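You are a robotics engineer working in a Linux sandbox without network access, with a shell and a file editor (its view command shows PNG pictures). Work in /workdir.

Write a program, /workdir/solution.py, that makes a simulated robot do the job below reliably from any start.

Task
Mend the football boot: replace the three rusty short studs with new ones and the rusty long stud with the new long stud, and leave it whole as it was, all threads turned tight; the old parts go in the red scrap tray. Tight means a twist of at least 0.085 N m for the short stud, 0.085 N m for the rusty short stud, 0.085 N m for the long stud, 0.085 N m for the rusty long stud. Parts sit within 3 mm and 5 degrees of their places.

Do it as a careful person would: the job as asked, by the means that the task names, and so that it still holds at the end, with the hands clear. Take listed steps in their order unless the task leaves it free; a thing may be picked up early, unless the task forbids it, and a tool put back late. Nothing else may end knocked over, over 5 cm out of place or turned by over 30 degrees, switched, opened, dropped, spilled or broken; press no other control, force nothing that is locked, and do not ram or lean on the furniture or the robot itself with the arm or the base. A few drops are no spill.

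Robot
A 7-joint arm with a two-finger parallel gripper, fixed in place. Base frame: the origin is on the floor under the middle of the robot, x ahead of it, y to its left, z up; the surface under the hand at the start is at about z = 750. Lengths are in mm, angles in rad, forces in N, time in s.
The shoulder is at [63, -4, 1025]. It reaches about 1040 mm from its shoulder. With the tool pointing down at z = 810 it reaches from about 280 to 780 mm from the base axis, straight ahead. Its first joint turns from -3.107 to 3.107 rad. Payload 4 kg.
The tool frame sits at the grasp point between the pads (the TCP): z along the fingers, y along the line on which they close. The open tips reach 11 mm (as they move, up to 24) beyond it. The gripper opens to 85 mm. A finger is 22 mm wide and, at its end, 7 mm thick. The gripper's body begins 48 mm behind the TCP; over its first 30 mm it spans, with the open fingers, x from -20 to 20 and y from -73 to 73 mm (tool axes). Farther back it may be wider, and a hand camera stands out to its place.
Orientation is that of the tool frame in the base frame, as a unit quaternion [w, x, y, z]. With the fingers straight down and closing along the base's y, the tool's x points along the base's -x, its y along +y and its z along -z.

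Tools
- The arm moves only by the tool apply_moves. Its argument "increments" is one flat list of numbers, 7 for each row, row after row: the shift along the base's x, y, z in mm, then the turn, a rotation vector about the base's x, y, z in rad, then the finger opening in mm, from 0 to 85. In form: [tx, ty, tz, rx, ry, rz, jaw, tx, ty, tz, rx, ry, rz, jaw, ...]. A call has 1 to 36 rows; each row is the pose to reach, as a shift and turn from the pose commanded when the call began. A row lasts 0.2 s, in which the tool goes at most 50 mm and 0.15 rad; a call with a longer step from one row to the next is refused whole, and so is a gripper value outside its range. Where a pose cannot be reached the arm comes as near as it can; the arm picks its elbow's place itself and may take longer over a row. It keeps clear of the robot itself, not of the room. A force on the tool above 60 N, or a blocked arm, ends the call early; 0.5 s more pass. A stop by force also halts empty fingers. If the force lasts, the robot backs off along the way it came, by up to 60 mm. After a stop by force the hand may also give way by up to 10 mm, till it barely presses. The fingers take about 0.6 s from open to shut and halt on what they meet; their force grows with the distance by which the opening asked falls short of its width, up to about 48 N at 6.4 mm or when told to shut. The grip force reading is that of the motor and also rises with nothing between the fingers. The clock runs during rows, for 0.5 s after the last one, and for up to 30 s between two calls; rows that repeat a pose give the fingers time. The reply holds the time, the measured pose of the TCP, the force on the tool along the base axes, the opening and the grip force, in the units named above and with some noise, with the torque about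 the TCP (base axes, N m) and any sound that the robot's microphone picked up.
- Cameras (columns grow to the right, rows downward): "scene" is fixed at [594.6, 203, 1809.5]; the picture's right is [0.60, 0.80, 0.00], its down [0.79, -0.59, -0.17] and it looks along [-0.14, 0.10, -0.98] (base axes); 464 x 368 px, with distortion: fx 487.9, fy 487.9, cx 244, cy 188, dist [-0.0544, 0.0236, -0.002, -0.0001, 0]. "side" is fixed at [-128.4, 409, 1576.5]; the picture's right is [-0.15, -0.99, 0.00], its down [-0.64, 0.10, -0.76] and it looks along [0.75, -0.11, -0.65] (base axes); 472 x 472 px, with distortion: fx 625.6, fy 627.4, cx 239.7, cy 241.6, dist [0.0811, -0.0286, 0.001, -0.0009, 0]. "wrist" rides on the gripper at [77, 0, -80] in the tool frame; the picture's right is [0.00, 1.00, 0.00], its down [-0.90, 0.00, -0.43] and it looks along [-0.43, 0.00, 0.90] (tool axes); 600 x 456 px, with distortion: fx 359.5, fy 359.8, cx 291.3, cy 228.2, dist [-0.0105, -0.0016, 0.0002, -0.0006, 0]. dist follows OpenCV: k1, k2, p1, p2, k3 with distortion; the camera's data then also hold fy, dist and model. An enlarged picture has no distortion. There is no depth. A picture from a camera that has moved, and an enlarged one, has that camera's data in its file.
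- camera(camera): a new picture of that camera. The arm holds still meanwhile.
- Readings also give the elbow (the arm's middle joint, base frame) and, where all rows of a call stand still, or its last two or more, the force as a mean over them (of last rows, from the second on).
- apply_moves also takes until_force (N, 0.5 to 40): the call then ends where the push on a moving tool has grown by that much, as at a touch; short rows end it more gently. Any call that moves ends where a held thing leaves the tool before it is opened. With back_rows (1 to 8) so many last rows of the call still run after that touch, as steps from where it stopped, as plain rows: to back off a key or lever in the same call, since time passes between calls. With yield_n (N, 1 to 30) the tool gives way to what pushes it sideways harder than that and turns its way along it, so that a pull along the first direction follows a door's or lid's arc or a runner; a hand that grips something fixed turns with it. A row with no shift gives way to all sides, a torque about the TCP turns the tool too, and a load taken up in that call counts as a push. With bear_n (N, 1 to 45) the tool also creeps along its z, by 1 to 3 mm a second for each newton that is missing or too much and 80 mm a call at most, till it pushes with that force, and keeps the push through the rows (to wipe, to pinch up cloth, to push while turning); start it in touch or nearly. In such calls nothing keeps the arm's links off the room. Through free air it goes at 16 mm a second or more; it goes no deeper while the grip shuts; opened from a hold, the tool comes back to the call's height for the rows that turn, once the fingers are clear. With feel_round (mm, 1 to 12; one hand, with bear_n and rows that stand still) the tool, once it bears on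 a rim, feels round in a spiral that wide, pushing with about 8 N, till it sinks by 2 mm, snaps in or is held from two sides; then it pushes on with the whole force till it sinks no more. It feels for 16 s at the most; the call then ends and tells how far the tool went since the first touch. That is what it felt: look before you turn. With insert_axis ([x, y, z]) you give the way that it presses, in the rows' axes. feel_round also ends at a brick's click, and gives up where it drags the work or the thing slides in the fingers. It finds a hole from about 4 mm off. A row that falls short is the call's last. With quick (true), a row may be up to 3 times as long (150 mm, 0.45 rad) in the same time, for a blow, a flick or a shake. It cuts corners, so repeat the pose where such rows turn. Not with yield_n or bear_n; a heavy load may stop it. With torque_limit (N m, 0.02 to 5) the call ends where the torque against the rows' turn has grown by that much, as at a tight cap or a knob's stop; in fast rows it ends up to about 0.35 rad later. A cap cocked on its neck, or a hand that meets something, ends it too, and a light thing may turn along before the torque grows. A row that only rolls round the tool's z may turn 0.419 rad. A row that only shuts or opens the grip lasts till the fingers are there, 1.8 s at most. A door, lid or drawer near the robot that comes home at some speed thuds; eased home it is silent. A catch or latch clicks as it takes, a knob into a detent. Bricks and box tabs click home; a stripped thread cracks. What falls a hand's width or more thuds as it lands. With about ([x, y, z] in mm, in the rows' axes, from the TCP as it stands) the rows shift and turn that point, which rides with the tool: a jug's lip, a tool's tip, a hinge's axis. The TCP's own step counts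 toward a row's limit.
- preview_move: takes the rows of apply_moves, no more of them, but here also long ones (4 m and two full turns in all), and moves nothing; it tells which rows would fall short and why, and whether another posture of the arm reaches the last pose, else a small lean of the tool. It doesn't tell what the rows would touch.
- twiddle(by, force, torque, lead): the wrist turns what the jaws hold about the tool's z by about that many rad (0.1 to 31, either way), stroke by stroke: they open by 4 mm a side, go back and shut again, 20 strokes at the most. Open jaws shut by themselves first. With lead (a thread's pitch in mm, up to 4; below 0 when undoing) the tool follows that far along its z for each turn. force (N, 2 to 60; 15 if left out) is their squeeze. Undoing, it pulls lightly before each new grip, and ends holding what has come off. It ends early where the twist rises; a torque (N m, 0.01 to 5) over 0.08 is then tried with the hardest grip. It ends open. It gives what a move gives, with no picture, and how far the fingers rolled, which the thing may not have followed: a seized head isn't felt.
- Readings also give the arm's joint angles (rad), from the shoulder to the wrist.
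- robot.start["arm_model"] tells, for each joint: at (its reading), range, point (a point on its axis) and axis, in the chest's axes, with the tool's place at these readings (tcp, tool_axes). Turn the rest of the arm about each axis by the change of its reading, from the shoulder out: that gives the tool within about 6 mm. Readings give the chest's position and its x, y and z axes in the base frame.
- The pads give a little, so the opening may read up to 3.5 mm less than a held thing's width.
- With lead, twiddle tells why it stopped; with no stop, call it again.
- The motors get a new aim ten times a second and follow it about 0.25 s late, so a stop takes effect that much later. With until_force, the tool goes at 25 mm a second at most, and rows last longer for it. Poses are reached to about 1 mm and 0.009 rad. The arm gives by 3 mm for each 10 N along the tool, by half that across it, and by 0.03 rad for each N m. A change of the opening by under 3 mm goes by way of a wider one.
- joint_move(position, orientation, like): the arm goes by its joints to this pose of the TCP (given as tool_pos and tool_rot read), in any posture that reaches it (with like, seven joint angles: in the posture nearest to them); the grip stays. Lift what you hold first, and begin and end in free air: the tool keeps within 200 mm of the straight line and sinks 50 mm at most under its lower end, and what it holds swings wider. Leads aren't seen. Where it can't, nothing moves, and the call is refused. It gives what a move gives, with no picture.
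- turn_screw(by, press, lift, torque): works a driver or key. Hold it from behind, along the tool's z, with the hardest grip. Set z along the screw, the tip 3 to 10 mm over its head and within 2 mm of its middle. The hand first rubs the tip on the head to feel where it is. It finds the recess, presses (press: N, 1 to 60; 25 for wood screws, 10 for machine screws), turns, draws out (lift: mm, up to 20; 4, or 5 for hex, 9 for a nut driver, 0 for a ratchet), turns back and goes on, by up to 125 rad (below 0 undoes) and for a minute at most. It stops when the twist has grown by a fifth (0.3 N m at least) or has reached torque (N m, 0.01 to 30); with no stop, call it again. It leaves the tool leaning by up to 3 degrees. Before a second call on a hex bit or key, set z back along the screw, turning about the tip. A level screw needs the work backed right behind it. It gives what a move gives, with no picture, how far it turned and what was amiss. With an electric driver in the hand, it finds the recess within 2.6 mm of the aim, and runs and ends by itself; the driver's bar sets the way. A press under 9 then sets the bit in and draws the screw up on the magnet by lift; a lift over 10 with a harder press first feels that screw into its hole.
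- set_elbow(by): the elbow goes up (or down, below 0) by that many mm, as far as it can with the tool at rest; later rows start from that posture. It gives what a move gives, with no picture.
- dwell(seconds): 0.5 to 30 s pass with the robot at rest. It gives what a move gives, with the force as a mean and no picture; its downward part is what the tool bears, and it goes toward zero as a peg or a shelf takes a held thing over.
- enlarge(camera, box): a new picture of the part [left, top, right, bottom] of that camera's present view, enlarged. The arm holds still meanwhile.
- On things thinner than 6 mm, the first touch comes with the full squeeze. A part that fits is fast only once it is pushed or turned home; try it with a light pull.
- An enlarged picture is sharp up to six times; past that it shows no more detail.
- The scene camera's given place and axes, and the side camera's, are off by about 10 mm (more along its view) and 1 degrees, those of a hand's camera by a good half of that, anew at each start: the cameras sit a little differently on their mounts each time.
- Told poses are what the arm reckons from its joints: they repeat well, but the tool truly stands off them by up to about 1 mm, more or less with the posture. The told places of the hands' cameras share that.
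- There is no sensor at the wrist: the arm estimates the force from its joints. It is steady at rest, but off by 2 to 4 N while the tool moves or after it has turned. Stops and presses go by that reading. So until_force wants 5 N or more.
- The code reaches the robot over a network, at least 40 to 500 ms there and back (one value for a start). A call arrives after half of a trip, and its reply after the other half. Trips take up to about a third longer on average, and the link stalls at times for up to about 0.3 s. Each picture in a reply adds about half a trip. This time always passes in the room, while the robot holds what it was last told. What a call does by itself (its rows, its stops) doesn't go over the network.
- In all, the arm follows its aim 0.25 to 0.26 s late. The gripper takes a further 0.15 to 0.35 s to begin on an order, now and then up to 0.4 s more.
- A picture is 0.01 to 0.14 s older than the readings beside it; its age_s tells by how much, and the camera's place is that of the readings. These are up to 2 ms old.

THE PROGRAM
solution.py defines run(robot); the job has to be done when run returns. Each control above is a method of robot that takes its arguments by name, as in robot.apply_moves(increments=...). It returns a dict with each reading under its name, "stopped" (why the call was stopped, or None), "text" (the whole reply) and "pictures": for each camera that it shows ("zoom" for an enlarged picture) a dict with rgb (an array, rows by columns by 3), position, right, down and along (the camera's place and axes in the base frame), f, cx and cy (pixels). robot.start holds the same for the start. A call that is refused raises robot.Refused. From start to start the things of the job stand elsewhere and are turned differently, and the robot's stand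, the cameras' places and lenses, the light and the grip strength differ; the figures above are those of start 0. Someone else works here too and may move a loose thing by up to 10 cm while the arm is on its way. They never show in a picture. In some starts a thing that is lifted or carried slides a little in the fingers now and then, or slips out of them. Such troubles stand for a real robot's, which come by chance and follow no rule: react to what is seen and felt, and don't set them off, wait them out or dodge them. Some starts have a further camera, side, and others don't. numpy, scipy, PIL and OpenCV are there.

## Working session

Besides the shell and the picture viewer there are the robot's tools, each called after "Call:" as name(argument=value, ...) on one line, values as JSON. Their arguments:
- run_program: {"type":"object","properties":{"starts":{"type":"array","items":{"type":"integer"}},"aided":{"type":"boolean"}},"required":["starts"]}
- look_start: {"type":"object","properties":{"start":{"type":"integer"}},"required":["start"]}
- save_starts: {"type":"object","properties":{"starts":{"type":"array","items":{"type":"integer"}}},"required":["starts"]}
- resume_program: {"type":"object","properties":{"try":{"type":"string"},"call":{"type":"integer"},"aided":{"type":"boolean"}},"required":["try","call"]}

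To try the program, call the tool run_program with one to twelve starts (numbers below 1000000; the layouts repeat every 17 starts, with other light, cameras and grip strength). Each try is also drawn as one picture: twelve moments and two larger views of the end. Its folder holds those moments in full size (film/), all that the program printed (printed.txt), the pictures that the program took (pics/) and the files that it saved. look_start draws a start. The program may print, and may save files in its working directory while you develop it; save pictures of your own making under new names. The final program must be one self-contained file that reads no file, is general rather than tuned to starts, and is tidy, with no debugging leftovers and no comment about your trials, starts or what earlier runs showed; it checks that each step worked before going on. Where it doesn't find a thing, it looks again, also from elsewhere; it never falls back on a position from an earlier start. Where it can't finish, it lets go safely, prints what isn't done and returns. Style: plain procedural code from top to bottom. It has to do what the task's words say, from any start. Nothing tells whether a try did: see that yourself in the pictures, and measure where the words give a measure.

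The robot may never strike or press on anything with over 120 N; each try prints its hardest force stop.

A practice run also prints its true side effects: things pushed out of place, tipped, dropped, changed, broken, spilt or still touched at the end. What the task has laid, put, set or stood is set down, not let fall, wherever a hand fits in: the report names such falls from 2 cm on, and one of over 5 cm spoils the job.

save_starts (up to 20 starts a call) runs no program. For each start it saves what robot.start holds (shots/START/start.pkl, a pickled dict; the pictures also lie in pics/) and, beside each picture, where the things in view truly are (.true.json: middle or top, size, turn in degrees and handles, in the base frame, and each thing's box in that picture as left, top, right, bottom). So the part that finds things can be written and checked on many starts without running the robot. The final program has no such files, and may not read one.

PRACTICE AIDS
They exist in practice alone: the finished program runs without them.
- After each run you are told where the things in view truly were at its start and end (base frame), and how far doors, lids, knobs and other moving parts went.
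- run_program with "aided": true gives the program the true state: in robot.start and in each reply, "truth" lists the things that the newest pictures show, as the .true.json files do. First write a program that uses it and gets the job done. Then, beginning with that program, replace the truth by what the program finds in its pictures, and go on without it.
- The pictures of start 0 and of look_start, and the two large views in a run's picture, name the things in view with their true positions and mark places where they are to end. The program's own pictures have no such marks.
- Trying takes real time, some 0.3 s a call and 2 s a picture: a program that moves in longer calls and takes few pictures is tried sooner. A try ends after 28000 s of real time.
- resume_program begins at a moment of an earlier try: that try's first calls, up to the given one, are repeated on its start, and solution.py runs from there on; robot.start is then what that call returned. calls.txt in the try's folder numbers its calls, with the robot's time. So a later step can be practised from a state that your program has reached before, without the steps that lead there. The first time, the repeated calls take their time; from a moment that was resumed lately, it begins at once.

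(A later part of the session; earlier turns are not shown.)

View /workdir/runs/021_start34/film.png

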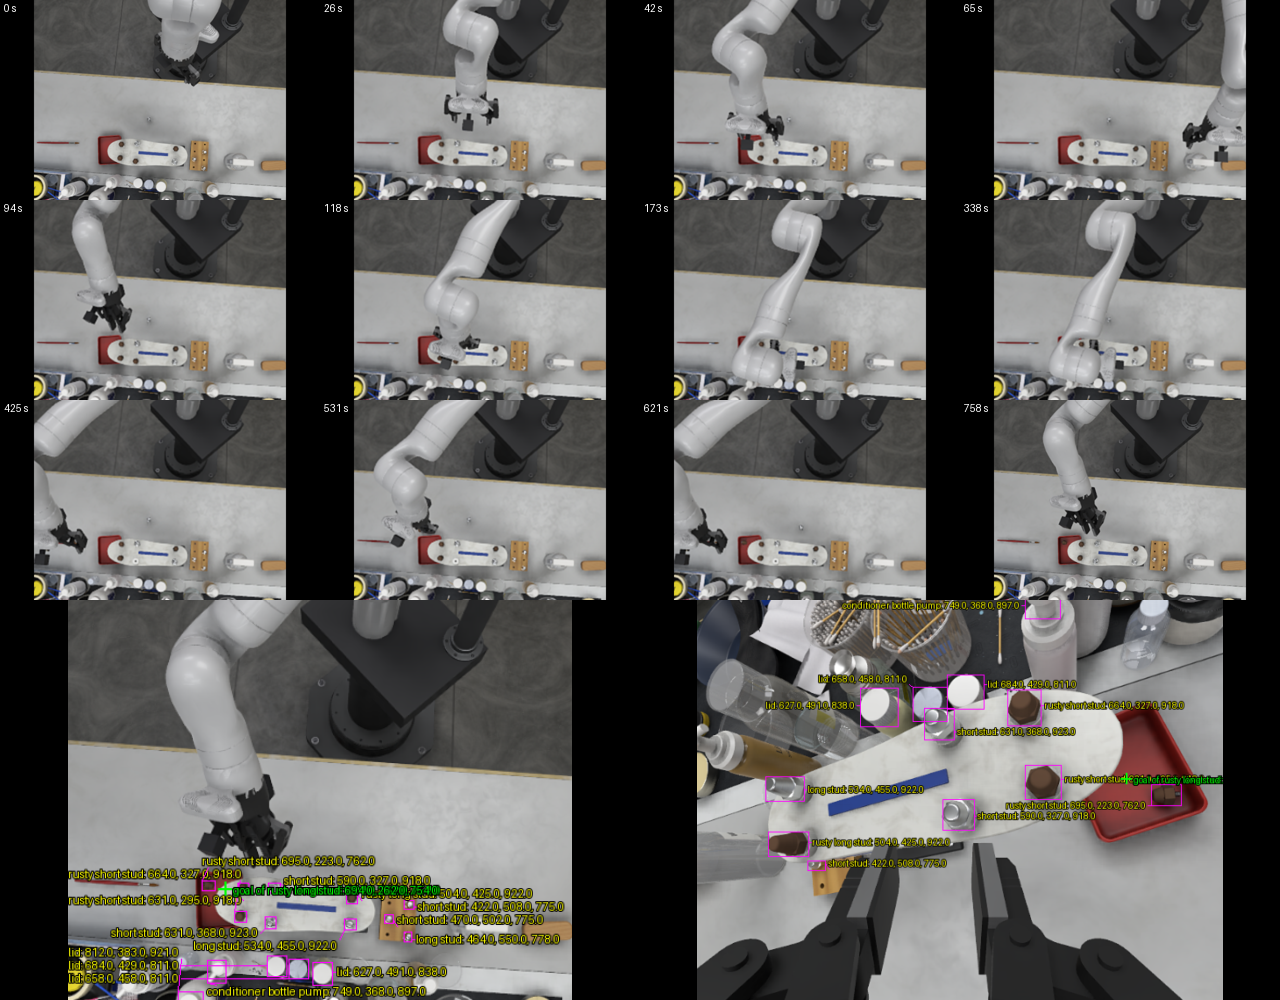

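```bash
cd /workdir && wc -l src/*.py && cat src/a_head.py src/z_run.py src/i_job.py
```

```text
  116 src/a_head.py
  148 src/b_edges.py
   34 src/c_stud.py
  122 src/d_move.py
  112 src/e_scene.py
  144 src/f_clear.py
  116 src/g_look.py
  159 src/h_hand.py
  212 src/i_job.py
   16 src/z_run.py
 1179 total
"""Replace the rusty studs of a football boot with new ones. Lengths in mm, angles in rad."""
from itertools import product
from types import SimpleNamespace

import cv2
import numpy as np
from scipy.spatial import cKDTree
from scipy.spatial.transform import Rotation

DEG = np.pi / 180
UP = np.array([0.0, 0.0, 1.0])
TABLE, TRAY_FLOOR, TRAY_RIM, STAND = 750.0, 754.0, 778.0, 155.0
SHOULDER, UPPER_ARM, FOREARM, TOOL_LENGTH = np.array([60.0, 0.0, 1025.0]), 420.8, 314.3, 309.5

# A stud's frame lies in the underside of its hexagon, with z toward the tip and y across the flats.
FLAT, HEX, SHANK, SHANK_RADIUS, TIP_RADIUS, PITCH = 8.05, 8.0, 6.0, 2.5, 5.3, 0.8
CONE_BASE, TIP_DROP, HEX_LOW = 7.65, 1.1, 0.4
LENGTH = {"short": 16.0, "long": 23.0}
RESTING_TILTS = {"short": (0, 90, 112, 49, 180), "long": (0, 101, 180)}
THREAD = 4.8
TWIST = 0.22
LATE = 9000.0

# The hand, in the tool frame.
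LENS = np.array([77.0, 0.0, -80.0])
GIVEN_MOUNT = np.array([[0, -0.9025, -0.4307, 77], [1, 0, 0, 0], [0, -0.4307, 0.9025, -80], [0, 0, 0, 1]])
BORDER = 300
SURVEY = 420.0
OPEN, ROOM = 28, 12.0
# The opened hand as rounded prisms: middle x, half x, half y, rounding, middle z, half z, margin.
HAND = np.array([(0, 11, 21.5, 0, 6, 18.5, 1), (0, 11, 28, 0, 0, 12, 2), (0, 14, 42, 0, -18.5, 6.5, 4),
                 (0, 14, 53, 0, -32.5, 7.5, 4), (0, 14, 60, 0, -47.5, 7.5, 4), (0, 14, 67, 0, -67.5, 12.5, 4),
                 (0, 20, 29, 0, -38, 22, 4), (0, 20, 45, 0, -81.5, 21.5, 4), (0, 0, 0, 38, -122, 19, 4),
                 (0, 0, 0, 46, -250, 110, 4), (83, 18, 13, 0, -104.5, 17.5, 4), (54, 16, 6, 0, -120, 12, 4),
                 (57, 22, 47, 0, -158, 17, 4), (-42.5, 11.5, 18, 0, -103.5, 20.5, 4)])
PAD_HALF, PAD_LONG, PAD_THICK, PAD_SKIN, PAD_CORNER, PAD_GAP = 11.0, 37.3, 6.6, 1.55, 4.85, 0.15


# ---------------------------------------------------------------- geometry

def spin(vector):
    return Rotation.from_rotvec(vector).as_matrix()


def frame(place=(0, 0, 0), turn=np.eye(3)):
    pose = np.eye(4)
    pose[:3, :3], pose[:3, 3] = turn, place
    return pose


def carry(pose, points):
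    return np.asarray(points, float) @ pose[:3, :3].T + pose[:3, 3]


def wrap(angle):
    return (angle + np.pi) % (2 * np.pi) - np.pi


def bearing(vector):
    return np.arctan2(vector[1], vector[0])


def azimuth(point):
    return bearing(point - SHOULDER)


def apart(a, b):
    return np.linalg.norm(a - b, axis=-1)


def unit(vectors):
    return vectors / (np.linalg.norm(vectors, axis=-1, keepdims=True) + 1e-12)


def fingertip(opening):
    """How far the fingertips reach beyond the TCP."""
    return np.sqrt(57.5 ** 2 - (opening / 2 - 5.7) ** 2) - 33.0


def swing_between(a, b):
    """The least rotation, as a vector, that takes one unit vector to another."""
    axis = np.cross(a, b)
    return unit(axis) * np.arctan2(np.linalg.norm(axis), a @ b)


def tilt_of(pose):
    return np.arccos(np.clip(pose[2, 2], -1, 1))


def hand_turn(heading, lean=(0, 0, 0)):
    """The tool pointing down with its camera toward heading, then leaned by a rotation vector."""
    return spin(lean) @ spin(heading * UP) @ np.diag([1.0, -1, -1])


def pitched(heading, pitch):
    """The tool leaned in the plane of its camera; a pitch above zero raises the camera."""
    return hand_turn(heading, level(heading - 90 * DEG) * pitch)


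def heading_and_lean(pose):
    lean = swing_between(-UP, pose[:3, 2])
    return bearing(spin(-lean) @ pose[:3, 0]), lean


def shifted(pose, shift):
    return frame(shift) @ pose


def turned(pose, pivot, angle):
    """The pose turned about the upright through a pivot."""
    return frame(pivot, spin(angle * UP)) @ shifted(pose, -pivot)


def level(angle):
    return np.array([np.cos(angle), np.sin(angle), 0.0])



def run(robot):
    job = new_job(robot)
    if not persist(job, get_ready):
        print("Not done: no stud is replaced.")
        return
    rusty = sorted((socket for socket in job.sockets if socket.rusty), key=lambda socket: LENGTH[socket.kind])
    steps = ((take_out, "its rusty stud is not in the tray"), (put_in, "it has no tight new stud"))
    for socket, (step, lack) in product(rusty, steps):
        if not persist(job, step, socket):
            print("Not done for the %s stud's socket at %s: %s." % (socket.kind, socket.place.round(), lack))
        if job.held and not persist(job, set_aside):
            print("Not done: there is no place to put the held stud, so the work ends here.")
            break
    persist(job, park)


# ---------------------------------------------------------------- the steps of the job

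def in_socket(job, socket):
    """The stud that stands in a socket, or None."""
    stud = look(job, socket.place)
    if stud and tilt_of(stud.pose) < 10 * DEG and apart(stud.place[:2], socket.place[:2]) < 4:
        return stud


def turn_stud(job, stud, way_round, **options):
    """Grip a stud on the boot and turn it out (way_round -1) till it comes off, or in (1) till it will not budge."""
    poses = [grip(stud.pose, heading, 0, job.boss + 2.5 - stud.pose[2, 3])
             for heading in bearing(stud.pose[:3, 0]) + np.arange(6) * 60 * DEG]
    take_hold(job, stud, [(5 * abs(roll_of(pose) - way_round * 70 * DEG), [pose]) for pose in poses])
    job.held, place = None, np.r_[stud.pose[:2, 3], poses[0][2, 3]]
    for turns in range(1, 13):
        reply = job.robot.twiddle(by=way_round * 2 * np.pi, force=30, lead=way_round * PITCH, **options)
        take_reply(job, reply)
        if "has come off" in reply["text"]:
            return
        if "rose to the torque" in reply["text"] and way_round > 0 and reply["fingers rolled"] < 0.15:
            return
        if reply["width"] < 20:
            raise Trouble("the fingers have lost the stud")
        job.jaw = OPEN
        upright = hand_turn(heading_and_lean(job.aim)[0])
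        go(job, frame(place + (way_round < 0) * min(turns * PITCH, THREAD) * UP, upright), exact=True)
    raise Trouble("the stud turns without end")


def unscrew(job, stud):
    turn_stud(job, stud, -1)
    job.held, job.jaw = stud, 0
    leave(job)
    see_hold(job)


def room_in(mask):
    return 2 * cv2.distanceTransform(mask.astype(np.uint8), cv2.DIST_L2, 5)


def see_tray(job):
    """Look into the tray. Returns a grid over it, and at each point the bare room and the room to its rim."""
    travel(job, viewpoints(job, job.tray)[0][1])
    grid, red = red_map(job, [photo(job)], job.tray, 170)
    if room_in(red).max() < 12:
        raise Trouble("the tray is not in sight")
    labels = cv2.connectedComponents(red.astype(np.uint8))[1]
    bare = (labels == labels.flat[room_in(red).argmax()]).astype(np.uint8)
    whole = cv2.fillConvexPoly(bare.copy(), cv2.convexHull(cv2.findNonZero(bare)), 1)
    job.tray = grid[whole > 0].mean(0)
    return grid, room_in(bare), room_in(whole)


def scrap(job):
    """Set the held stud down on a bare part of the tray's floor. Where the fingers do not fit in,
    it is let go with their tips at the rim."""
    grid, room, to_rim = see_tray(job)
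    costs = np.maximum(24 - room, 0) / 2 + 10 * (room < 13) - apart(grid, job.tray) / 50
    costs[to_rim < 13] = np.inf
    stud, options = job.held, []
    while costs.min() < np.inf and len(options) < 4000:
        cost, spot = costs.min(), grid.reshape(-1, 3)[costs.argmin()]
        costs[apart(grid, spot) < 12] = np.inf
        for roll in range(-150, 151, 30):
            for pitch in (0, 15, -15, 30, -30, 45):
                tool = resting(stud, np.r_[spot[:2], TRAY_FLOOR], pitched(azimuth(spot) + roll * DEG, pitch * DEG))
                tips = carry(tool, [(x, 0, fingertip(16)) for x in (-PAD_HALF, PAD_HALF)])[:, 2].min()
                options += [(cost + abs(pitch) / 4 + abs(roll) / 100 + 0.7 * lift, [shifted(tool, lift * UP)])
                            for lift in (0, TRAY_RIM + 3 - tips)]
    walls = grid[(cv2.dilate(room, np.ones((3, 3))) > 0) & (room == 0)]
    pose, _ = bring(job, obstacles(np.concatenate([job.cloud[job.cloud[:, 2] > TRAY_RIM + 10], walls])), options)
    if pose[2, 3] > resting(stud, TRAY_FLOOR * UP, pose[:3, :3])[2, 3] + 9:
        follow(job, [pose], until_force=8)
    elif touch_down(job, pose) > 7:
        raise Trouble("the stud is not on the tray's floor")
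    place = carry(job.aim @ stud.hold, HEX / 2 * UP)
    let_go(job)
    grid, _, to_rim = see_tray(job)
    if to_rim.flat[apart(grid, place).argmin()] < 3:
        raise Trouble("the tray has been moved")


def fetch(job, kind):
    """Take a new stud so that the hand can stand it upright. One that sits awkwardly in the fingers,
    or has twice missed its thread, is put down and taken anew."""
    for _ in range(4):
        if not job.held:
            pick_up(job, next(spot for spot in loose_studs(job) if spot.stud.kind == kind and not spot.stud.rusty))
        if can_stand(job.held) and job.held.tries < 2:
            job.held.tries += 1
            return
        set_aside(job)
    raise Trouble("the new stud cannot be stood up")


def start_thread(job, socket):
    """Put the held stud's shank into a socket and turn it till its thread takes."""
    stroke, options = np.linspace(0, -60 * DEG, 4), []
    seat = np.r_[socket.place[:2], job.boss]
    for yaw in np.arange(0, 360, 10) * DEG:
        poses = [frame(seat + THREAD * UP, spin((yaw + angle) * UP)) @ np.linalg.inv(job.held.hold) for angle in stroke]
        if abs(roll_of(poses[-1]) - roll_of(poses[0])) < np.pi:
            options.append((abs(roll_of(poses[0])) + abs(roll_of(poses[-1])), poses))
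    pose, out = bring(job, obstacles(without(job.cloud, socket.place), job.boss + 4), options)
    if abs(touch_down(job, pose)) > 4.5:
        raise Trouble("the stud does not find the socket")
    pressed = [turned(shifted(job.aim, -2 * UP), seat, angle) for angle in np.linspace(0, stroke[-1], 10)]
    job.route = out[:3]
    follow(job, pressed + pressed[-1:])
    rest = measured(job.reply)
    follow(job, [shifted(rest, lift * UP) for lift in (2, 4, 6, 6)])
    if measured(job.reply)[2, 3] > rest[2, 3] + 3:
        raise Trouble("the thread has not taken")
    follow(job, [rest] * 2)
    let_go(job)


def take_out(job, socket):
    """Get a socket's rusty stud into the tray, from wherever it is by now."""
    stud = job.held or in_socket(job, socket)
    if not stud:
        for spot in loose_studs(job):
            if spot.stud.rusty and not spot.stud.in_tray:
                pick_up(job, spot)
                break
            if sum(bool(other.stud and other.stud.rusty and other.stud.in_tray) for other in job.spots) > job.scrapped:
                break
    elif not job.held:
        unscrew(job, stud)
    if job.held:
        scrap(job)
    job.scrapped += 1


def put_in(job, socket):
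    """Get a new stud into a socket and turn it tight, from wherever that has got to."""
    stud = None if job.held else in_socket(job, socket)
    if stud and stud.rusty:
        raise Trouble("the rusty stud is still in the socket")
    if not stud:
        fetch(job, socket.kind)
        start_thread(job, socket)
        stud = in_socket(job, socket)
    if not stud:
        raise Trouble("the new stud is not in its socket")
    turn_stud(job, stud, 1, torque=TWIST)
    let_go(job)
    stud = in_socket(job, socket)
    if not stud:
        raise Trouble("the new stud is not in its socket")
    if stud.pose[2, 3] > job.boss + 2.5 or stud.kind != socket.kind:
        unscrew(job, stud)
        set_aside(job)
        raise Trouble("the new stud is not seated, or is of the wrong kind")


def find_boot(job):
    """The boot's frame, from the fixed camera or else from the hand camera over one part of the bench after another."""
    boot = find_stripe(as_shot(job.robot.camera(camera="scene")["pictures"]["scene"]))
    for toward in np.array([0, 30, -30, 60, -60]) * DEG:
        if boot is None:
            straighten(job, overhead(SHOULDER + 480 * level(toward), toward))
            boot = find_stripe(photo(job))
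    if boot is None:
        raise Trouble("the boot is not in sight")
    return boot


def get_ready(job):
    """Find the boot, check the hand camera, map the bench and find the rusty studs."""
    job.boot = find_boot(job)
    straighten(job, overhead(carry(job.boot, [job.rng.uniform(-110, -60), 0, 0]), bearing(job.boot[:3, 0])))
    if not calibrate(job):
        raise Trouble("the fingers are not seen well")
    survey(job)
    studs = [stud for stud in (look(job, place) for place in job.on_sole) if stud]
    if sorted(stud.kind for stud in studs if stud.rusty) != ["long", "short", "short", "short"]:
        raise Trouble("the four rusty studs are not all in sight")
    job.sockets, job.boss = studs, np.median([stud.pose[2, 3] for stud in studs])


def park(job):
    travel(job, overhead(carry(job.boot, [-150, 0, 0]), bearing(job.boot[:3, 0])))


def persist(job, step, *arguments):
    """Do a step; where it goes wrong, back off, map the bench anew and try again. Returns whether it worked."""
    for attempt in range(6):
        try:
            set_jaw(job, 0 if job.held else OPEN)
            leave(job)
            if job.sockets and attempt > (2 if job.held else 0):
                survey(job)
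            step(job, *arguments)
            return True
        except (Trouble, job.robot.Refused) as trouble:
            print("%s: %s" % (step.__name__.replace("_", " "), trouble))
            job.failed.append(job.planned)
        if job.reply["t"] > LATE:
            break
    return False


def new_job(robot):
    job = SimpleNamespace(robot=robot, jaw=85, mount=GIVEN_MOUNT, lens=as_shot(robot.start["pictures"]["wrist"]),
                          cloud=np.zeros((0, 3)), sockets=[], scrapped=0, held=None, route=None,
                          planned=frame(), failed=[], rng=np.random.default_rng(0))
    take_reply(job, robot.start)
    return job
```

```bash
cd /workdir && cat src/g_look.py src/h_hand.py
```

```text
# ---------------------------------------------------------------- looking at studs and the tray

def redness(job, shot):
    return cv2.GaussianBlur(tints(shot["rgb"], job.white)[0], (0, 0), 1)


def red_map(job, shots, middle, half):
    """A 2 mm grid on the level of the tray's rim, and how many of the pictures show red at each point."""
    x, y = np.mgrid[-half:half:2, -half:half:2]
    grid = np.dstack([middle[0] + x, middle[1] + y, np.full(x.shape, TRAY_RIM)])
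    return grid, np.sum([sample(redness(job, shot), project(shot, grid)) > 0.6 for shot in shots], axis=0)


def survey(job, nearer=0.0, half_length=300.0):
    """Map the bench: its obstacles, the sole's height, the tray and the places where loose studs may be.
    A sweep nearer to the robot does not see behind the boot, so it only adds to the obstacles."""
    shots = sweep(job, nearer, half_length)
    cloud, job.white = point_cloud(shots), white_of(shots)
    x, y, _ = carry(np.linalg.inv(job.boot), cloud).T
    top = cloud[(abs(x) < 75) & (abs(y) < 170) & (cloud[:, 2] > TABLE + STAND / 2)]
    if len(top) < 200:
        raise Trouble("the boot is not where it seemed to be")
    job.sole = 2.0 * np.bincount((top[:, 2] / 2).round().astype(int)).argmax()
    job.on_sole = lumps(top, job.sole + 8, job.sole + 35)
    places = lumps(cloud[x < 80], TABLE + 6, TABLE + 45)
    if len(job.cloud):
        fresh = cloud[cKDTree(job.cloud).query(cloud)[0] > 6]
        places = lumps(fresh, TABLE + 4, job.sole + 35)[:5] + places
    job.spots = []
    for place in places:
        if all(apart(place, other.place) > 15 for other in job.spots + job.sockets):
            job.spots.append(SimpleNamespace(place=place, stud=None))
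    job.cloud = thinned(np.concatenate([job.cloud, cloud]) if nearer else cloud)
    grid, votes = red_map(job, shots, job.boot[:3, 3], 500)
    votes = cv2.GaussianBlur(votes.astype(np.float32), (0, 0), 12)
    job.tray = grid.reshape(-1, 3)[votes.argmax()]


def viewpoints(job, place):
    """Poses from which the hand camera has a clear sight of a place, each with its line of sight."""
    points, heading, views = obstacles(without(job.cloud, place), place[2] + 10), azimuth(place), []
    ahead = hand_turn(heading) @ [-np.sin(13 * DEG), 0, np.cos(13 * DEG)]
    for lean, side in [(0, 0)] + [(lean, side) for lean in (15, 30) for side in (90, -90, 45, 135, -45, -135, 0, 180)]:
        sight = spin(level(heading + side * DEG) * lean * DEG) @ -UP
        turn = spin(swing_between(ahead, sight)) @ hand_turn(heading)
        pose = frame(place + sight * (job.sole + 200 - place[2]) / sight[2] - turn @ LENS, turn)
        if in_reach(pose) and clearance(points, [pose]) == ROOM:
            hiding = np.count_nonzero(np.linalg.norm(np.cross(points[:, :3] - place, sight), axis=1) < 13)
            views.append((min(hiding, 20) * 3 + lean / 4 + 20 * awkward(pose), pose, sight))
    if len(views) < 2:
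        raise Trouble("the camera cannot get a view")
    return sorted(views, key=lambda view: view[0])


def identify(job, shots, place):
    """The stud that the pictures show near a place, standing or lying; or None."""
    best = SimpleNamespace(score=0.0, weight=-np.inf)
    for tilt, kind in sorted((tilt, kind) for kind in LENGTH for tilt in RESTING_TILTS[kind]):
        if tilt > 0 and best.score > 0.58:
            break
        outline, guesses = stud_outline(kind), []
        for yaw in range(0, 360, 10) if tilt % 180 else range(0, 60, 6):
            turn = Rotation.from_euler("ZYZ", [yaw, tilt, 30], degrees=True).as_matrix()
            guesses += slide(shots, outline, frame(place - 7 * turn[:, 2], turn), 17, 10.5)
        for _ in range(4):
            _, guess = max(guesses, key=lambda guess: guess[0])
            guesses = [other for other in guesses if apart(other[1][:3, 3], guess[:3, 3]) > 2.5]
            pose, score = snap(shots, outline, guess, np.diag([3, 3, 3, 0, 0, 0.15])[[0, 1, 2, 5]])
            weight = (score - 0.3) * sum(len(outline(shot, pose)[0]) for shot in shots)
            if weight > best.weight:
                best = SimpleNamespace(score=score, weight=weight, pose=pose, kind=kind)
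    if best.score < 0.45:
        return None
    if tilt_of(best.pose) < 10 * DEG:
        best.kind = max(LENGTH, key=lambda kind: tip_found(shots, best.pose, kind))
    body = carry(best.pose, np.mgrid[-3:4, -3:4, 4:13].reshape(1, 3, -1).transpose(0, 2, 1))
    best.redness = np.mean([np.median(sample(redness(job, shot), project(shot, body))) for shot in shots])
    best.rusty = best.redness > 0.2
    best.place = carry(best.pose, 7 * UP)
    beside = best.place + np.array([ends[0] for ends in ring(15, -8)])[None]
    best.in_tray = np.mean([sample(redness(job, shot), project(shot, beside)) > 0.6 for shot in shots]) > 0.5
    return best


def look(job, place):
    """Look at a place from two sides, and from two others if nothing shows. Returns the stud that is there, or None."""
    costs, poses, sights = map(np.array, zip(*viewpoints(job, place)))
    for _ in range(2):
        pairs = costs + costs[:, None] + abs(np.arccos(np.clip(sights @ sights.T, -1, 1)) / DEG - 30)
        np.fill_diagonal(pairs, np.inf)
        pair, shots = list(np.unravel_index(pairs.argmin(), pairs.shape)), []
        for pose in sorted(poses[pair], key=lambda pose: apart(pose[:3, 3], job.aim[:3, 3])):
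            travel(job, pose)
            shots.append(photo(job, place, 85))
        stud = identify(job, shots, place)
        if stud:
            return stud
        costs[pair] += 40


def loose_studs(job):
    """The spots that hold a loose stud, one after another: first those already mapped, then after mapping anew."""
    for count, area in ((6, None), (12, (0, 300)), (24, (110, 420))):
        if area:
            survey(job, *area)
        for spot in sorted(job.spots[:count], key=lambda spot: spot.place @ job.boot[:3, 0]):
            spot.stud = spot.stud or look(job, spot.place)
            if spot.stud is None:
                job.spots = [other for other in job.spots if other is not spot]
            elif not area and apart(spot.stud.place, spot.place) > 10:
                break
            else:
                yield spot
    raise Trouble("the stud that is wanted is nowhere in sight")


# ---------------------------------------------------------------- holding studs

def hexagon_height(tilt):
    """How high the middle of a stud's hexagon is over the lowest part of that hexagon."""
    return FLAT * np.sin(tilt) + HEX / 2 * abs(np.cos(tilt))


def grip(pose, heading, pitch, gap=0.8, depth=None):
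    """The tool's pose with the pads on a stud's hexagon and their lower corner gap mm over that hexagon's lowest part.
    With depth, the pads end that far past the hexagon's middle."""
    turn, side, high = pitched(heading, pitch), 1 if pitch >= 0 else -1, hexagon_height(tilt_of(pose)) - gap
    beyond = -PAD_HALF * np.cos(2 * pitch) * abs(np.cos(2 * pitch))
    if depth:
        beyond = (depth - high * np.cos(pitch)) / np.sin(pitch)
    corner = carry(pose, HEX / 2 * UP) - high * UP + side * beyond * level(heading)
    return frame(corner - turn @ [-side * PAD_HALF, 0, fingertip(16)], turn)


def grips(pose, to_stand):
    """The grips on a loose stud, each with its cost. If it is to be stood up, those that allow it come first."""
    tilt, shankward = tilt_of(pose) / DEG, bearing(-pose[:3, 2])
    if 10 < tilt < 170:
        options = [(15 + abs(pitch) / 4, grip(pose, shankward + flip, pitch * DEG))
                   for flip in (0, np.pi) for pitch in range(-40, 61, 10)]
        options += [((tilt - pitch) / 10, grip(pose, shankward, pitch * DEG, depth=2))
                    for pitch in range(63, 40, -4) if to_stand and tilt - pitch < 40]
    else:
        best = 60 if to_stand and tilt > 170 else 0
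        options = [(abs(pitch - best) / 12 + abs((twist + 30) % 60 - 30) / 10,
                    grip(pose, bearing(pose[:3, 0]) + twist * DEG, pitch * DEG))
                   for twist in range(0, 360, 6) for pitch in (-20, -10, 0, 6, 12, 20, 30, 40, 50, 60, 66)]
    return [(cost + abs(roll_of(tool)), [tool]) for cost, tool in options]


def around(job, stud):
    """The obstacles that matter to a hand on this stud."""
    return obstacles(without(job.cloud, stud.place), carry(stud.pose, HEX / 2 * UP)[2] + 3)


def take_hold(job, stud, options):
    """Come down on a stud by the best of the grips, aim anew from close by, and shut the fingers."""
    (far, near, over, there), _ = plan(job, around(job, stud), options)
    travel(job, far)
    job.route = [far, near, over]
    go(job, near, until_force=15)
    shots, outline = [photo(job, stud.place, 60)], stud_outline(stud.kind)
    _, guess = slide(shots, outline, stud.pose, 9)[0]
    pose, score = snap(shots, outline, guess, np.diag([3, 3, 0, 0, 0, 0.1])[[0, 1, 5]])
    if score < 0.35:
        raise Trouble("the stud is no longer there")
    fix = pose @ np.linalg.inv(stud.pose)
    job.route[2] = fix @ over
    go(job, fix @ over, exact=True, until_force=15)
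    go(job, fix @ there, exact=True, until_force=15)
    hold = np.linalg.inv(job.aim) @ pose
    hold[1, 3] = 0
    stud.pose, stud.hold, stud.tries, job.held = pose, hold, 0, stud
    set_jaw(job, 0)
    if job.reply["width"] < 17:
        stud.hold = hold @ frame(turn=spin(UP * wrap(6 * (bearing(hold[1, :2]) - 90 * DEG)) / 6))


def let_go(job):
    job.held = None
    set_jaw(job, OPEN)
    leave(job)


def see_hold(job):
    """Look how the stud sits between the fingers."""
    stud = job.held
    shot = photo(job, carry(job.aim @ stud.hold, 7 * UP), 50)
    shot["pose"], outline, fits = job.mount, stud_outline(stud.kind), []
    for pitch in np.arange(-30, 31, 10) * DEG:
        guess = frame(carry(stud.hold, HEX / 2 * UP), spin([0, pitch, 0]) @ stud.hold[:3, :3]) @ frame(-HEX / 2 * UP)
        freedom = [(1, 0, 0, 0, 0, 0), (0, 0, 1, 0, 0, 0), (0, 0, 0, *0.1 * guess[:3, 2])]
        pose, score = snap([shot], outline, guess, freedom, (24, 16, 8, 5, 3, 2))
        fits.append((score - 0.1 * (abs(pitch) > 0.1), pose))
    score, pose = max(fits, key=lambda fit: fit[0])
    if score > 0.35 and (abs(pose - stud.hold)[:3, 2:] > [0.1, 1.5]).any():
        stud.hold = pose


def resting(stud, place, turn):
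    """The tool's pose, turned so, at which the held stud touches a level surface with its hexagon over a place."""
    pose = frame(turn=turn) @ stud.hold
    rims = np.array([(-SHANK, SHANK_RADIUS), (0, FLAT), (HEX, FLAT), (LENGTH[stud.kind], TIP_RADIUS)])
    lowest = pose[2, 3] + (rims @ [np.cos(tilt_of(pose)), -np.sin(tilt_of(pose))]).min()
    return frame(place - np.r_[carry(pose, HEX / 2 * UP)[:2], lowest], turn)


def bring(job, points, options):
    """Carry the held stud to just over where the best of the options takes it.
    Returns the tool's pose at that place, and the option's way out."""
    (far, near, over, there), out = plan(job, points, options)
    target = there @ job.held.hold
    travel(job, far)
    job.route = [far, near, over]
    go(job, near, until_force=15)
    see_hold(job)
    pose = target @ np.linalg.inv(job.held.hold)
    if apart(pose[:3, :3], there[:3, :3]).max() > 12 * DEG:
        raise Trouble("the stud has turned in the fingers")
    go(job, shifted(pose, 9 * UP), exact=True, until_force=15)
    return pose, out


def touch_down(job, pose):
    """Lower the held stud till it touches, and once more if that comes early. Returns how far short of the pose."""
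    short = np.inf
    for _ in range(3):
        drops = np.arange(1.1, job.aim[2, 3] - pose[2, 3] + 12.5, 1.1)
        if not follow(job, [shifted(job.aim, -drop * UP) for drop in drops], until_force=8):
            raise Trouble("the stud touches nothing")
        last, short = short, job.aim[2, 3] - pose[2, 3]
        if short < 2.5 or short > last - 1:
            break
    return short


def pick_up(job, spot):
    """Lift the loose stud at a spot."""
    take_hold(job, spot.stud, grips(spot.stud.pose, not spot.stud.rusty))
    job.spots = [other for other in job.spots if other is not spot]
    job.cloud = without(job.cloud, spot.stud.place)
    leave(job)
    see_hold(job)


def upright_pitch(stud):
    """The tool's pitch at which the held stud stands upright."""
    return np.arctan2(stud.hold[0, 2], -stud.hold[2, 2])


def can_stand(stud):
    return -42 * DEG < upright_pitch(stud) < 70 * DEG


def set_aside(job):
    """Put the held stud on the bare bench: standing if the hand can, or else lying, and if possible so that
    it can be taken by a grip that stands it up."""
    stud, points, options = job.held, obstacles(job.cloud), []
    upright, tilt = upright_pitch(stud), RESTING_TILTS[stud.kind][1] * DEG
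    pitch = upright if can_stand(stud) else min(wrap(upright + np.array([tilt, -tilt])), key=abs)
    for place in carry(job.boot, [(x, y, -STAND) for x in (-170, -130, -90) for y in range(-200, 201, 40)]):
        if apart(points[:, :2], place[:2]).min() < 45:
            continue
        for roll in np.arange(-150, 151, 30) * DEG:
            tool, anyhow = (resting(stud, place, pitched(azimuth(place) + roll, angle)) for angle in (pitch, 0))
            laid = tool @ stud.hold
            regrip = tool if can_stand(stud) else grip(laid, bearing(-laid[:3, 2]), 63 * DEG, depth=2)
            descent = way(regrip, shifted(regrip, 210 * UP)) + [regrip]
            blocked = not all(map(in_reach, descent)) or clearance(points, descent) < 6
            options += [(20 * blocked + abs(roll) / 2 + abs(roll_of(regrip)), [tool]), (40 + abs(roll), [anyhow])]
    touch_down(job, bring(job, points, options)[0])
    job.spots = [SimpleNamespace(place=carry(job.aim @ stud.hold, 7 * UP), stud=None)] + job.spots
    let_go(job)
```

```bash
cd /workdir && cat src/d_move.py src/e_scene.py src/f_clear.py
```

```text
# ---------------------------------------------------------------- moving the arm

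class Trouble(Exception):
    """A step did not work."""


def measured(reply):
    return frame(reply["tool_pos"], Rotation.from_quat(np.roll(reply["tool_rot"], -1)).as_matrix())


def take_reply(job, reply):
    job.reply, job.aim = reply, measured(reply)
    return reply


def way(start, end, bulge=np.zeros(3), roll=0.0):
    """Poses from start to end, along a line or a bow, turning so that the last joint, at about roll to begin with,
    stays in its range."""
    (h0, lean0), (h1, lean1) = heading_and_lean(start), heading_and_lean(end)
    a, b = start[:3, 3], end[:3, 3]
    swing = wrap(h1 - h0)
    if abs(swing) > 0.3:
        swing = wrap(h1 - azimuth(b)) - roll - wrap(h0 - azimuth(a) - roll) + wrap(azimuth(b) - azimuth(a))
    length, angle = apart(a, b) + 4 * np.linalg.norm(bulge), abs(swing) + apart(lean0, lean1)
    count = int(max(length / 30, angle / 0.13)) + 1
    return [frame(a + t * (b - a) + 4 * t * (1 - t) * bulge, hand_turn(h0 + t * swing, lean0 + t * (lean1 - lean0)))
            for t in np.arange(1, count + 1) / count]


def increments(start, poses, jaw):
    return [float(value) for pose in poses for value in (
        *(pose[:3, 3] - start[:3, 3]), *Rotation.from_matrix(pose[:3, :3] @ start[:3, :3].T).as_rotvec(), jaw)]


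def follow(job, poses, **options):
    """Run through the poses. Returns why the arm stopped early, or None. A held stud is felt all along."""
    for first in range(0, len(poses), 20):
        part = poses[first:first + 20]
        reply = job.robot.apply_moves(increments=increments(job.aim, part, job.jaw), **options)
        job.reply, job.aim = reply, measured(reply) if reply["stopped"] else part[-1]
        if job.held and not 13 < reply["width"] < 20.5:
            job.held = None
            raise Trouble("the fingers do not hold the stud")
        if reply["stopped"]:
            return reply["stopped"]


def set_jaw(job, opening):
    job.jaw = opening
    follow(job, [job.aim])


def way_to(job, target, bulge=np.zeros(3)):
    return way(job.aim, target, bulge, job.reply["joint angles"][6])


def go(job, target, bulge=np.zeros(3), exact=False, **options):
    """A move through free air; an exact one is corrected by the measured pose."""
    for _ in range(3 if exact else 1):
        stopped = follow(job, way_to(job, target, bulge) + [target], **options)
        job.aim = measured(job.reply)
        miss = apart(job.aim[:3, 3], target[:3, 3])
        if stopped or miss > 10:
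            raise Trouble("the arm stopped on its way: %s" % stopped)
        if miss < 0.4:
            return


def straighten(job, pose):
    """Go to a pose in free air by the joints, with the elbow straight up."""
    toward = azimuth(pose[:3, 3])
    like = [toward, 0.4, 0, 1.4, 0, 1.3, wrap(heading_and_lean(pose)[0] - toward)]
    turn = np.roll(Rotation.from_matrix(pose[:3, :3]).as_quat(), 1)
    for _ in range(3):
        try:
            return take_reply(job, job.robot.joint_move(position=pose[:3, 3].tolist(), orientation=turn.tolist(),
                                                        like=[float(angle) for angle in like]))
        except job.robot.Refused:
            continue
    raise Trouble("the arm finds no way to its working posture")


def as_shot(picture):
    axes = Rotation.from_matrix(np.array([picture["right"], picture["down"], picture["along"]]).T).as_matrix()
    return {"rgb": np.asarray(picture["rgb"], np.uint8), "pose": frame(picture["position"], axes),
            "f": picture["f"], "centre": np.array([picture["cx"], picture["cy"]])}


def photo(job, point=None, span=0.0):
    """An undistorted picture from the hand camera: its whole view, or span mm around a point."""
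    lens = job.lens
    size = np.array(lens["rgb"].shape[1::-1], float)
    box, corner = size, np.zeros(2)
    if point is not None:
        view = dict(lens, pose=measured(job.reply) @ job.mount)
        wide = span * lens["f"] / np.linalg.norm(point - view["pose"][:3, 3])
        box = size * np.clip(wide / size[0], 1 / 6, 1)
        corner = np.clip(project(view, point) - box / 2, 0, size - box)
    reply = job.robot.enlarge(camera="wrist", box=[int(v) for v in (*corner, *(corner + box))])
    shot = as_shot(reply["pictures"]["zoom"])
    shot["tool"] = shot["pose"] @ np.linalg.inv(GIVEN_MOUNT)
    shot["pose"] = shot["tool"] @ job.mount
    return shot


def calibrate(job):
    """Find how the hand camera really sits, from its view of the finger pads."""
    shots = []
    for opening in (58, 38, 18):
        set_jaw(job, opening)
        take_reply(job, job.robot.dwell(seconds=0.5))
        shot = photo(job, carry(job.aim, [0, 0, 2]), opening + 55)
        shots.append(dict(shot, pose=GIVEN_MOUNT, opening=job.reply["width"]))
    tries = [slide(shots[1:], pad_outline, frame(LENS + (x, y, z)), 6, blur=4.0)[0]
             for x in range(-30, 31, 10) for y in range(-20, 21, 10) for z in range(-32, 33, 4)]
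    _, guess = max(tries, key=lambda found: found[0])
    pose, score = snap(shots, pad_outline, guess, np.diag([8, 8, 8, 0.012, 0.012, 0.012]), (16, 12, 8, 8, 5, 3, 2, 2))
    if score > 0.6:
        job.mount = frame(LENS) @ np.linalg.inv(pose) @ GIVEN_MOUNT
    return score > 0.6


# ---------------------------------------------------------------- finding things

def tints(rgb, white):
    """Per pixel: how much redder than green and how much bluer than red it is, in logs, with white as neutral."""
    light = np.log(rgb.astype(np.float32) + 4) - white
    return light[..., 0] - light[..., 1], light[..., 2] - light[..., 0]


def white_of(shots):
    light = np.log(np.concatenate([shot["rgb"][::4, ::4].reshape(-1, 3) for shot in shots]) + 4.0)
    light = light[light.mean(1) > np.median(light)]
    return np.median(light - light.mean(1, keepdims=True), axis=0).astype(np.float32)


def find_stripe(shot):
    """The blue stripe on the white sole, as a frame with x pointing away from the robot; or None."""
    blue = cv2.GaussianBlur(tints(shot["rgb"], white_of([shot]))[1], (0, 0), 0.7) > 0.35
    grey = shot["rgb"].min(2).astype(float)
    _, labels, stats, _ = cv2.connectedComponentsWithStats(blue.astype(np.uint8))
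    best, best_score = None, 0.75
    for label in 1 + np.flatnonzero(stats[1:, cv2.CC_STAT_AREA] > 40):
        points = on_level(shot, np.argwhere(labels == label)[:, ::-1], TABLE + STAND)
        middle = points.mean(0)
        spread, axes = np.linalg.eigh(np.cov(points[:, :2].T))
        wide, long = np.sqrt(12 * abs(spread))
        if 60 < long < 115 and wide < 0.22 * long:
            pose = frame(middle, spin(UP * bearing(axes[:, 0] * np.sign(axes[:, 0] @ middle[:2]))))
            beside = project(shot, carry(pose, [(x, y, 0) for x in (-15, 15) for y in range(-30, 31, 10)]))
            score = np.percentile(sample(grey, beside[None]), 25) / np.percentile(grey, 80)
            if score > best_score:
                best, best_score = pose, score
    return best


def overhead(place, heading):
    """The tool's pose with the hand camera looking straight down on a place, from well above the bench."""
    turn = pitched(heading, 25.5 * DEG)
    return frame([place[0], place[1], TABLE + SURVEY] - turn @ LENS, turn)


def sweep(job, nearer, half_length):
    """A row of overlapping pictures along the boot."""
    set_jaw(job, 0 if job.held else 85)
    shots, stops = [], np.arange(-half_length, half_length + 1, 30)
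    if carry(np.linalg.inv(job.boot), job.aim[:3, 3])[1] > 0:
        stops = stops[::-1]
    for index, along in enumerate(stops):
        pose = overhead(carry(job.boot, [-nearer - 70 + 45 * (index % 3), along, 0]), bearing(job.boot[:3, 0]))
        if in_reach(pose):
            travel(job, pose)
            shots.append(photo(job))
    set_jaw(job, 0 if job.held else OPEN)
    return shots


def beyond_fingers(shots):
    """The pixels that the fingers do not cover in a row of pictures."""
    dark = np.max([shot["rgb"].max(2) for shot in shots], axis=0) < 0.75 * np.median(shots[0]["rgb"])
    return cv2.dilate(dark.astype(np.uint8), np.ones((9, 9))) == 0


def texture(shot, free):
    """The picture's slopes at two scales, as small whole numbers."""
    light, slopes = np.log(shot["rgb"].astype(np.float32) + 30).mean(2), []
    for blur in (0.9, 2.2):
        soft = cv2.GaussianBlur(light, (0, 0), blur)
        slope = np.dstack([cv2.Sobel(soft, -1, *order, scale=blur / 8) for order in ((1, 0), (0, 1))])
        slopes.append(slope / (np.linalg.norm(slope, axis=2, keepdims=True) + 0.02))
    return (1000 * np.dstack(slopes) * free[..., None]).astype(np.int16)


def point_cloud(shots):
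    """Points on the edges of whatever stands on the bench, by matching neighbouring pictures level by level."""
    free, clouds = beyond_fingers(shots), []
    looks = [texture(shot, free) for shot in shots]
    heights = TABLE + SURVEY - 1 / np.linspace(1 / (SURVEY + 10), 1 / (SURVEY - 260), 160)
    for index, shot in enumerate(shots):
        pixels = np.argwhere((np.linalg.norm(edges(dict(shot)), axis=2) > 0.5) & free)[::2, ::-1][:30000]
        mine, fits = looks[index][pixels[:, 1], pixels[:, 0]].astype(np.float32), []
        others = sorted(range(len(shots)), key=lambda other: abs(other - index))[1:7]
        beside = cKDTree(pixels).query(pixels, 6)[1]
        for some in np.split(heights, 20):
            points = on_level(shot, pixels, some[:, None, None])
            gaps = np.array([sample(looks[other], project(shots[other], points)) - mine for other in others])
            fit = np.maximum(1 - np.einsum("ohpc,ohpc->ohp", gaps, gaps) / ((mine ** 2).sum(1) + 1), 0)
            fits.append(np.sort(fit, axis=0)[2:].mean(0)[:, beside].mean(2))
        fits = np.concatenate(fits)
        off_best = abs(np.arange(len(heights), dtype=np.int16)[:, None] - fits.argmax(0).astype(np.int16))
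        sure = (fits.max(0) > 0.5) & (fits.max(0) > np.where(off_best > 6, fits, 0).max(0) + 0.1)
        weights = np.where(off_best <= 2, fits, 0)[:, sure] ** 4
        clouds.append(on_level(shot, pixels[sure], (heights @ weights / weights.sum(0))[:, None]))
    cloud = np.concatenate(clouds)
    cloud = cloud[sum(cKDTree(part).query(cloud, distance_upper_bound=3)[0] < 3 for part in clouds) >= 3]
    return cloud[cKDTree(cloud).query(cloud, [14])[0][:, 0] < 5]


def lumps(cloud, low, high):
    """The middles of the small dense clusters that stand up between two heights, the densest first."""
    cloud, found = cloud[(cloud[:, 2] > low) & (cloud[:, 2] < high)], []
    tree = cKDTree(cloud[:, :2])
    counts = tree.query_ball_point(cloud[:, :2], 9, return_length=True)
    while counts.max(initial=0) > 40:
        middle = cloud[counts.argmax()]
        for _ in range(3):
            members = cloud[tree.query_ball_point(middle[:2], 11)]
            middle = members.mean(0)
        counts[counts.argmax()] = counts[tree.query_ball_point(middle[:2], 20)] = 0
        if members[:, 2].std() > 2 and all(np.linalg.norm(middle - other) > 15 for other in found):
            found.append(middle)
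    return found



# ---------------------------------------------------------------- keeping clear

def thinned(points):
    """One point for each 6 mm cube that holds any."""
    cells = (points // 6).astype(np.int64) @ [2 ** 40, 2 ** 20, 1]
    _, group, counts = np.unique(cells, return_inverse=True, return_counts=True)
    return np.stack([np.bincount(group, column) / counts for column in points.T], 1)


def obstacles(cloud, floor=TABLE + 8):
    """The points seen and the hidden space under them. A fourth column gives the leeway that grows with the depth."""
    solid = np.concatenate([np.c_[cloud - depth * UP, np.full(len(cloud), 0.15 * depth)] for depth in range(0, 81, 8)])
    solid = solid[solid[:, 2] > floor]
    return solid[np.unique((solid[:, :3] // 4).astype(np.int64) @ [2 ** 40, 2 ** 20, 1], return_index=True)[1]]


def without(cloud, place):
    return cloud[apart(cloud, place) > 20]


def clearance(points, poses, enough=0.0):
    """The least gap, up to ROOM, that the hand keeps from the obstacles and the table at these poses.
    It stops at a gap that is not enough."""
    middle_x, half_x, half_y, rounding, middle_z, half_z, margin = HAND.T
    least = ROOM
    for pose in poses:
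        local = (points[:, :3] - pose[:3, 3]) @ pose[:3, :3]
        close = (abs(local[:, 0] - 25) < 100) & (abs(local[:, 1]) < 90) & (local[:, 2] < 45)
        x, y, z = local[close].T[..., None]
        x, y, z = abs(x - middle_x) - half_x, abs(y) - half_y, abs(z - middle_z) - half_z
        beside = np.hypot(np.maximum(x, 0), np.maximum(y, 0)) + np.minimum(np.maximum(x, y), 0) - rounding
        gaps = np.where(z > 0, np.hypot(np.maximum(beside, 0), z), beside) - margin + points[close, 3:]
        rise = pose[2]
        lowest = (rise[3] + rise[0] * middle_x + rise[2] * middle_z - abs(rise[:3]) @ [half_x, half_y, half_z]
                  - rounding * np.hypot(*rise[:2]))
        least = min(least, gaps.min(initial=ROOM), (lowest - margin - TABLE)[2:].min())
        if least <= enough:
            break
    return least


def roll_of(pose):
    """About how far the last joint is from the middle of its range."""
    return wrap(heading_and_lean(pose)[0] - azimuth(pose[:3, 3]))


def arm_shape(pose):
    """With the elbow up: the wrist's distance from the shoulder, and the directions of the upper arm and forearm."""
    wrist = carry(pose, [0, 0, -TOOL_LENGTH]) - SHOULDER
    span = np.linalg.norm(wrist)
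    rise = np.arccos(np.clip((span ** 2 + UPPER_ARM ** 2 - FOREARM ** 2) / (2 * span * UPPER_ARM), -1, 1))
    upper = spin(level(bearing(wrist) - 90 * DEG) * rise) @ unit(wrist)
    return span, upper, unit(wrist - UPPER_ARM * upper)


def in_reach(pose):
    """Whether the arm, with its elbow up, reaches a pose within the ranges of its elbow and wrist."""
    span, _, forearm = arm_shape(pose)
    return 255 < span < 730 and abs(roll_of(pose)) < 168 * DEG and forearm @ pose[:3, 2] > np.cos(2.0)


def awkward(pose):
    """Whether the upper arm leans back or the wrist is straight; there the elbow tends to swing round."""
    _, upper, forearm = arm_shape(pose)
    return upper @ level(azimuth(pose[:3, 3])) < 0.15 or forearm @ pose[:3, 2] > np.cos(0.25)


def mind_elbow(job):
    """If the elbow has swung round or the wrist has flipped, bring them back, high over the bench."""
    if abs(job.reply["joint angles"][2]) > 1.4 or abs(job.reply["joint angles"][4]) > 2.0:
        toward = azimuth(job.aim[:3, 3])
        high = frame(SHOULDER + 460 * level(toward) + 70 * UP, hand_turn(toward))
        follow(job, way_to(job, high))
        straighten(job, high)


def travel(job, target):
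    """Go to a pose over the things on the bench, on the flattest bow that is clear."""
    mind_elbow(job)
    points = obstacles(job.cloud)
    inward = UP - level(azimuth((job.aim[:3, 3] + target[:3, 3]) / 2))
    bows = []
    for bulge in (0 * UP, 30 * UP, 35 * inward, 70 * UP, 80 * inward, 130 * UP):
        poses = way_to(job, target, bulge)[:-1]
        gap = clearance(points, [shifted(pose, drop * UP) for pose in poses for drop in (0, -8)])
        bows.append((gap > 0, all(map(in_reach, poses)), gap, bulge))
        if bows[-1][:3] == (True, True, ROOM):
            break
    clear, _, _, bulge = max(bows, key=lambda bow: bow[:3])
    if not clear:
        raise Trouble("there is no clear way")
    go(job, target, bulge)


def route(job, pose, slant, inward):
    """The poses on the way down to a pose: at travelling height, near it, just over it and there.
    The way is upright, or slants toward the tool's own axis or toward the robot."""
    over = shifted(pose, 10 * UP)
    back = unit(UP - slant * (pose[:3, 2] + UP) - inward * level(azimuth(pose[:3, 3])))
    climb = max(25, (job.sole + 70 - over[2, 3]) / back[2])
    return [shifted(over, climb * back), shifted(over, 25 * back), over, pose]


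def plan(job, points, options):
    """Choose among options, each a cost and the poses of some work, by the room that they leave. Those like
    one that has failed cost more. Returns the routes to the first and to the last pose of the best one."""
    found, alike = [], [0.3, 0.3, 0.3, 12]
    options = [(cost + 6 * sum((abs(poses[0] - pose) < alike).all() for pose in job.failed), poses)
               for cost, poses in options]
    for cost, poses in sorted(options, key=lambda option: option[0]):
        enough = max(found[-1][0] + cost, 0) if len(found) == 8 else 0
        if enough >= ROOM:
            break
        if not all(map(in_reach, poses)) or clearance(points, poses, enough) <= enough:
            continue
        choices = []
        for slants in ((0, 0), (0, 0.35), (0.5, 0), (1, 0)):
            routes = [route(job, pose, *slants) for pose in (poses[0], poses[-1])]
            passed = poses + [pose for far, _, over, _ in routes[:len(poses)] for pose in [over] + way(over, far)]
            if all(map(in_reach, passed)):
                choices.append((clearance(points, passed, enough), routes))
        gap, routes = max(choices, key=lambda choice: choice[0], default=(0, None))
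        if gap > enough:
            found = sorted(found + [(gap - cost, routes)], key=lambda choice: -choice[0])[:8]
    mind_elbow(job)
    for _, routes in found:
        poses = way_to(job, routes[0][0])[::-4][::-1] + routes[0][1:] + routes[1][::-1]
        if "fall short" not in job.robot.preview_move(increments=increments(job.aim, poses, job.jaw))["text"]:
            job.planned = routes[0][-1]
            return routes
    raise Trouble("the hand finds no room")


def leave(job):
    """Go back up the route that the hand came down."""
    poses, job.route = [job.aim], job.route or []
    for pose in job.route[::-1]:
        if pose[2, 3] > job.aim[2, 3] + 3:
            poses += way(poses[-1], frame(pose[:3, 3], job.aim[:3, :3]))
    job.route = None
    follow(job, poses + poses[-1:])
    job.aim = measured(job.reply)
```

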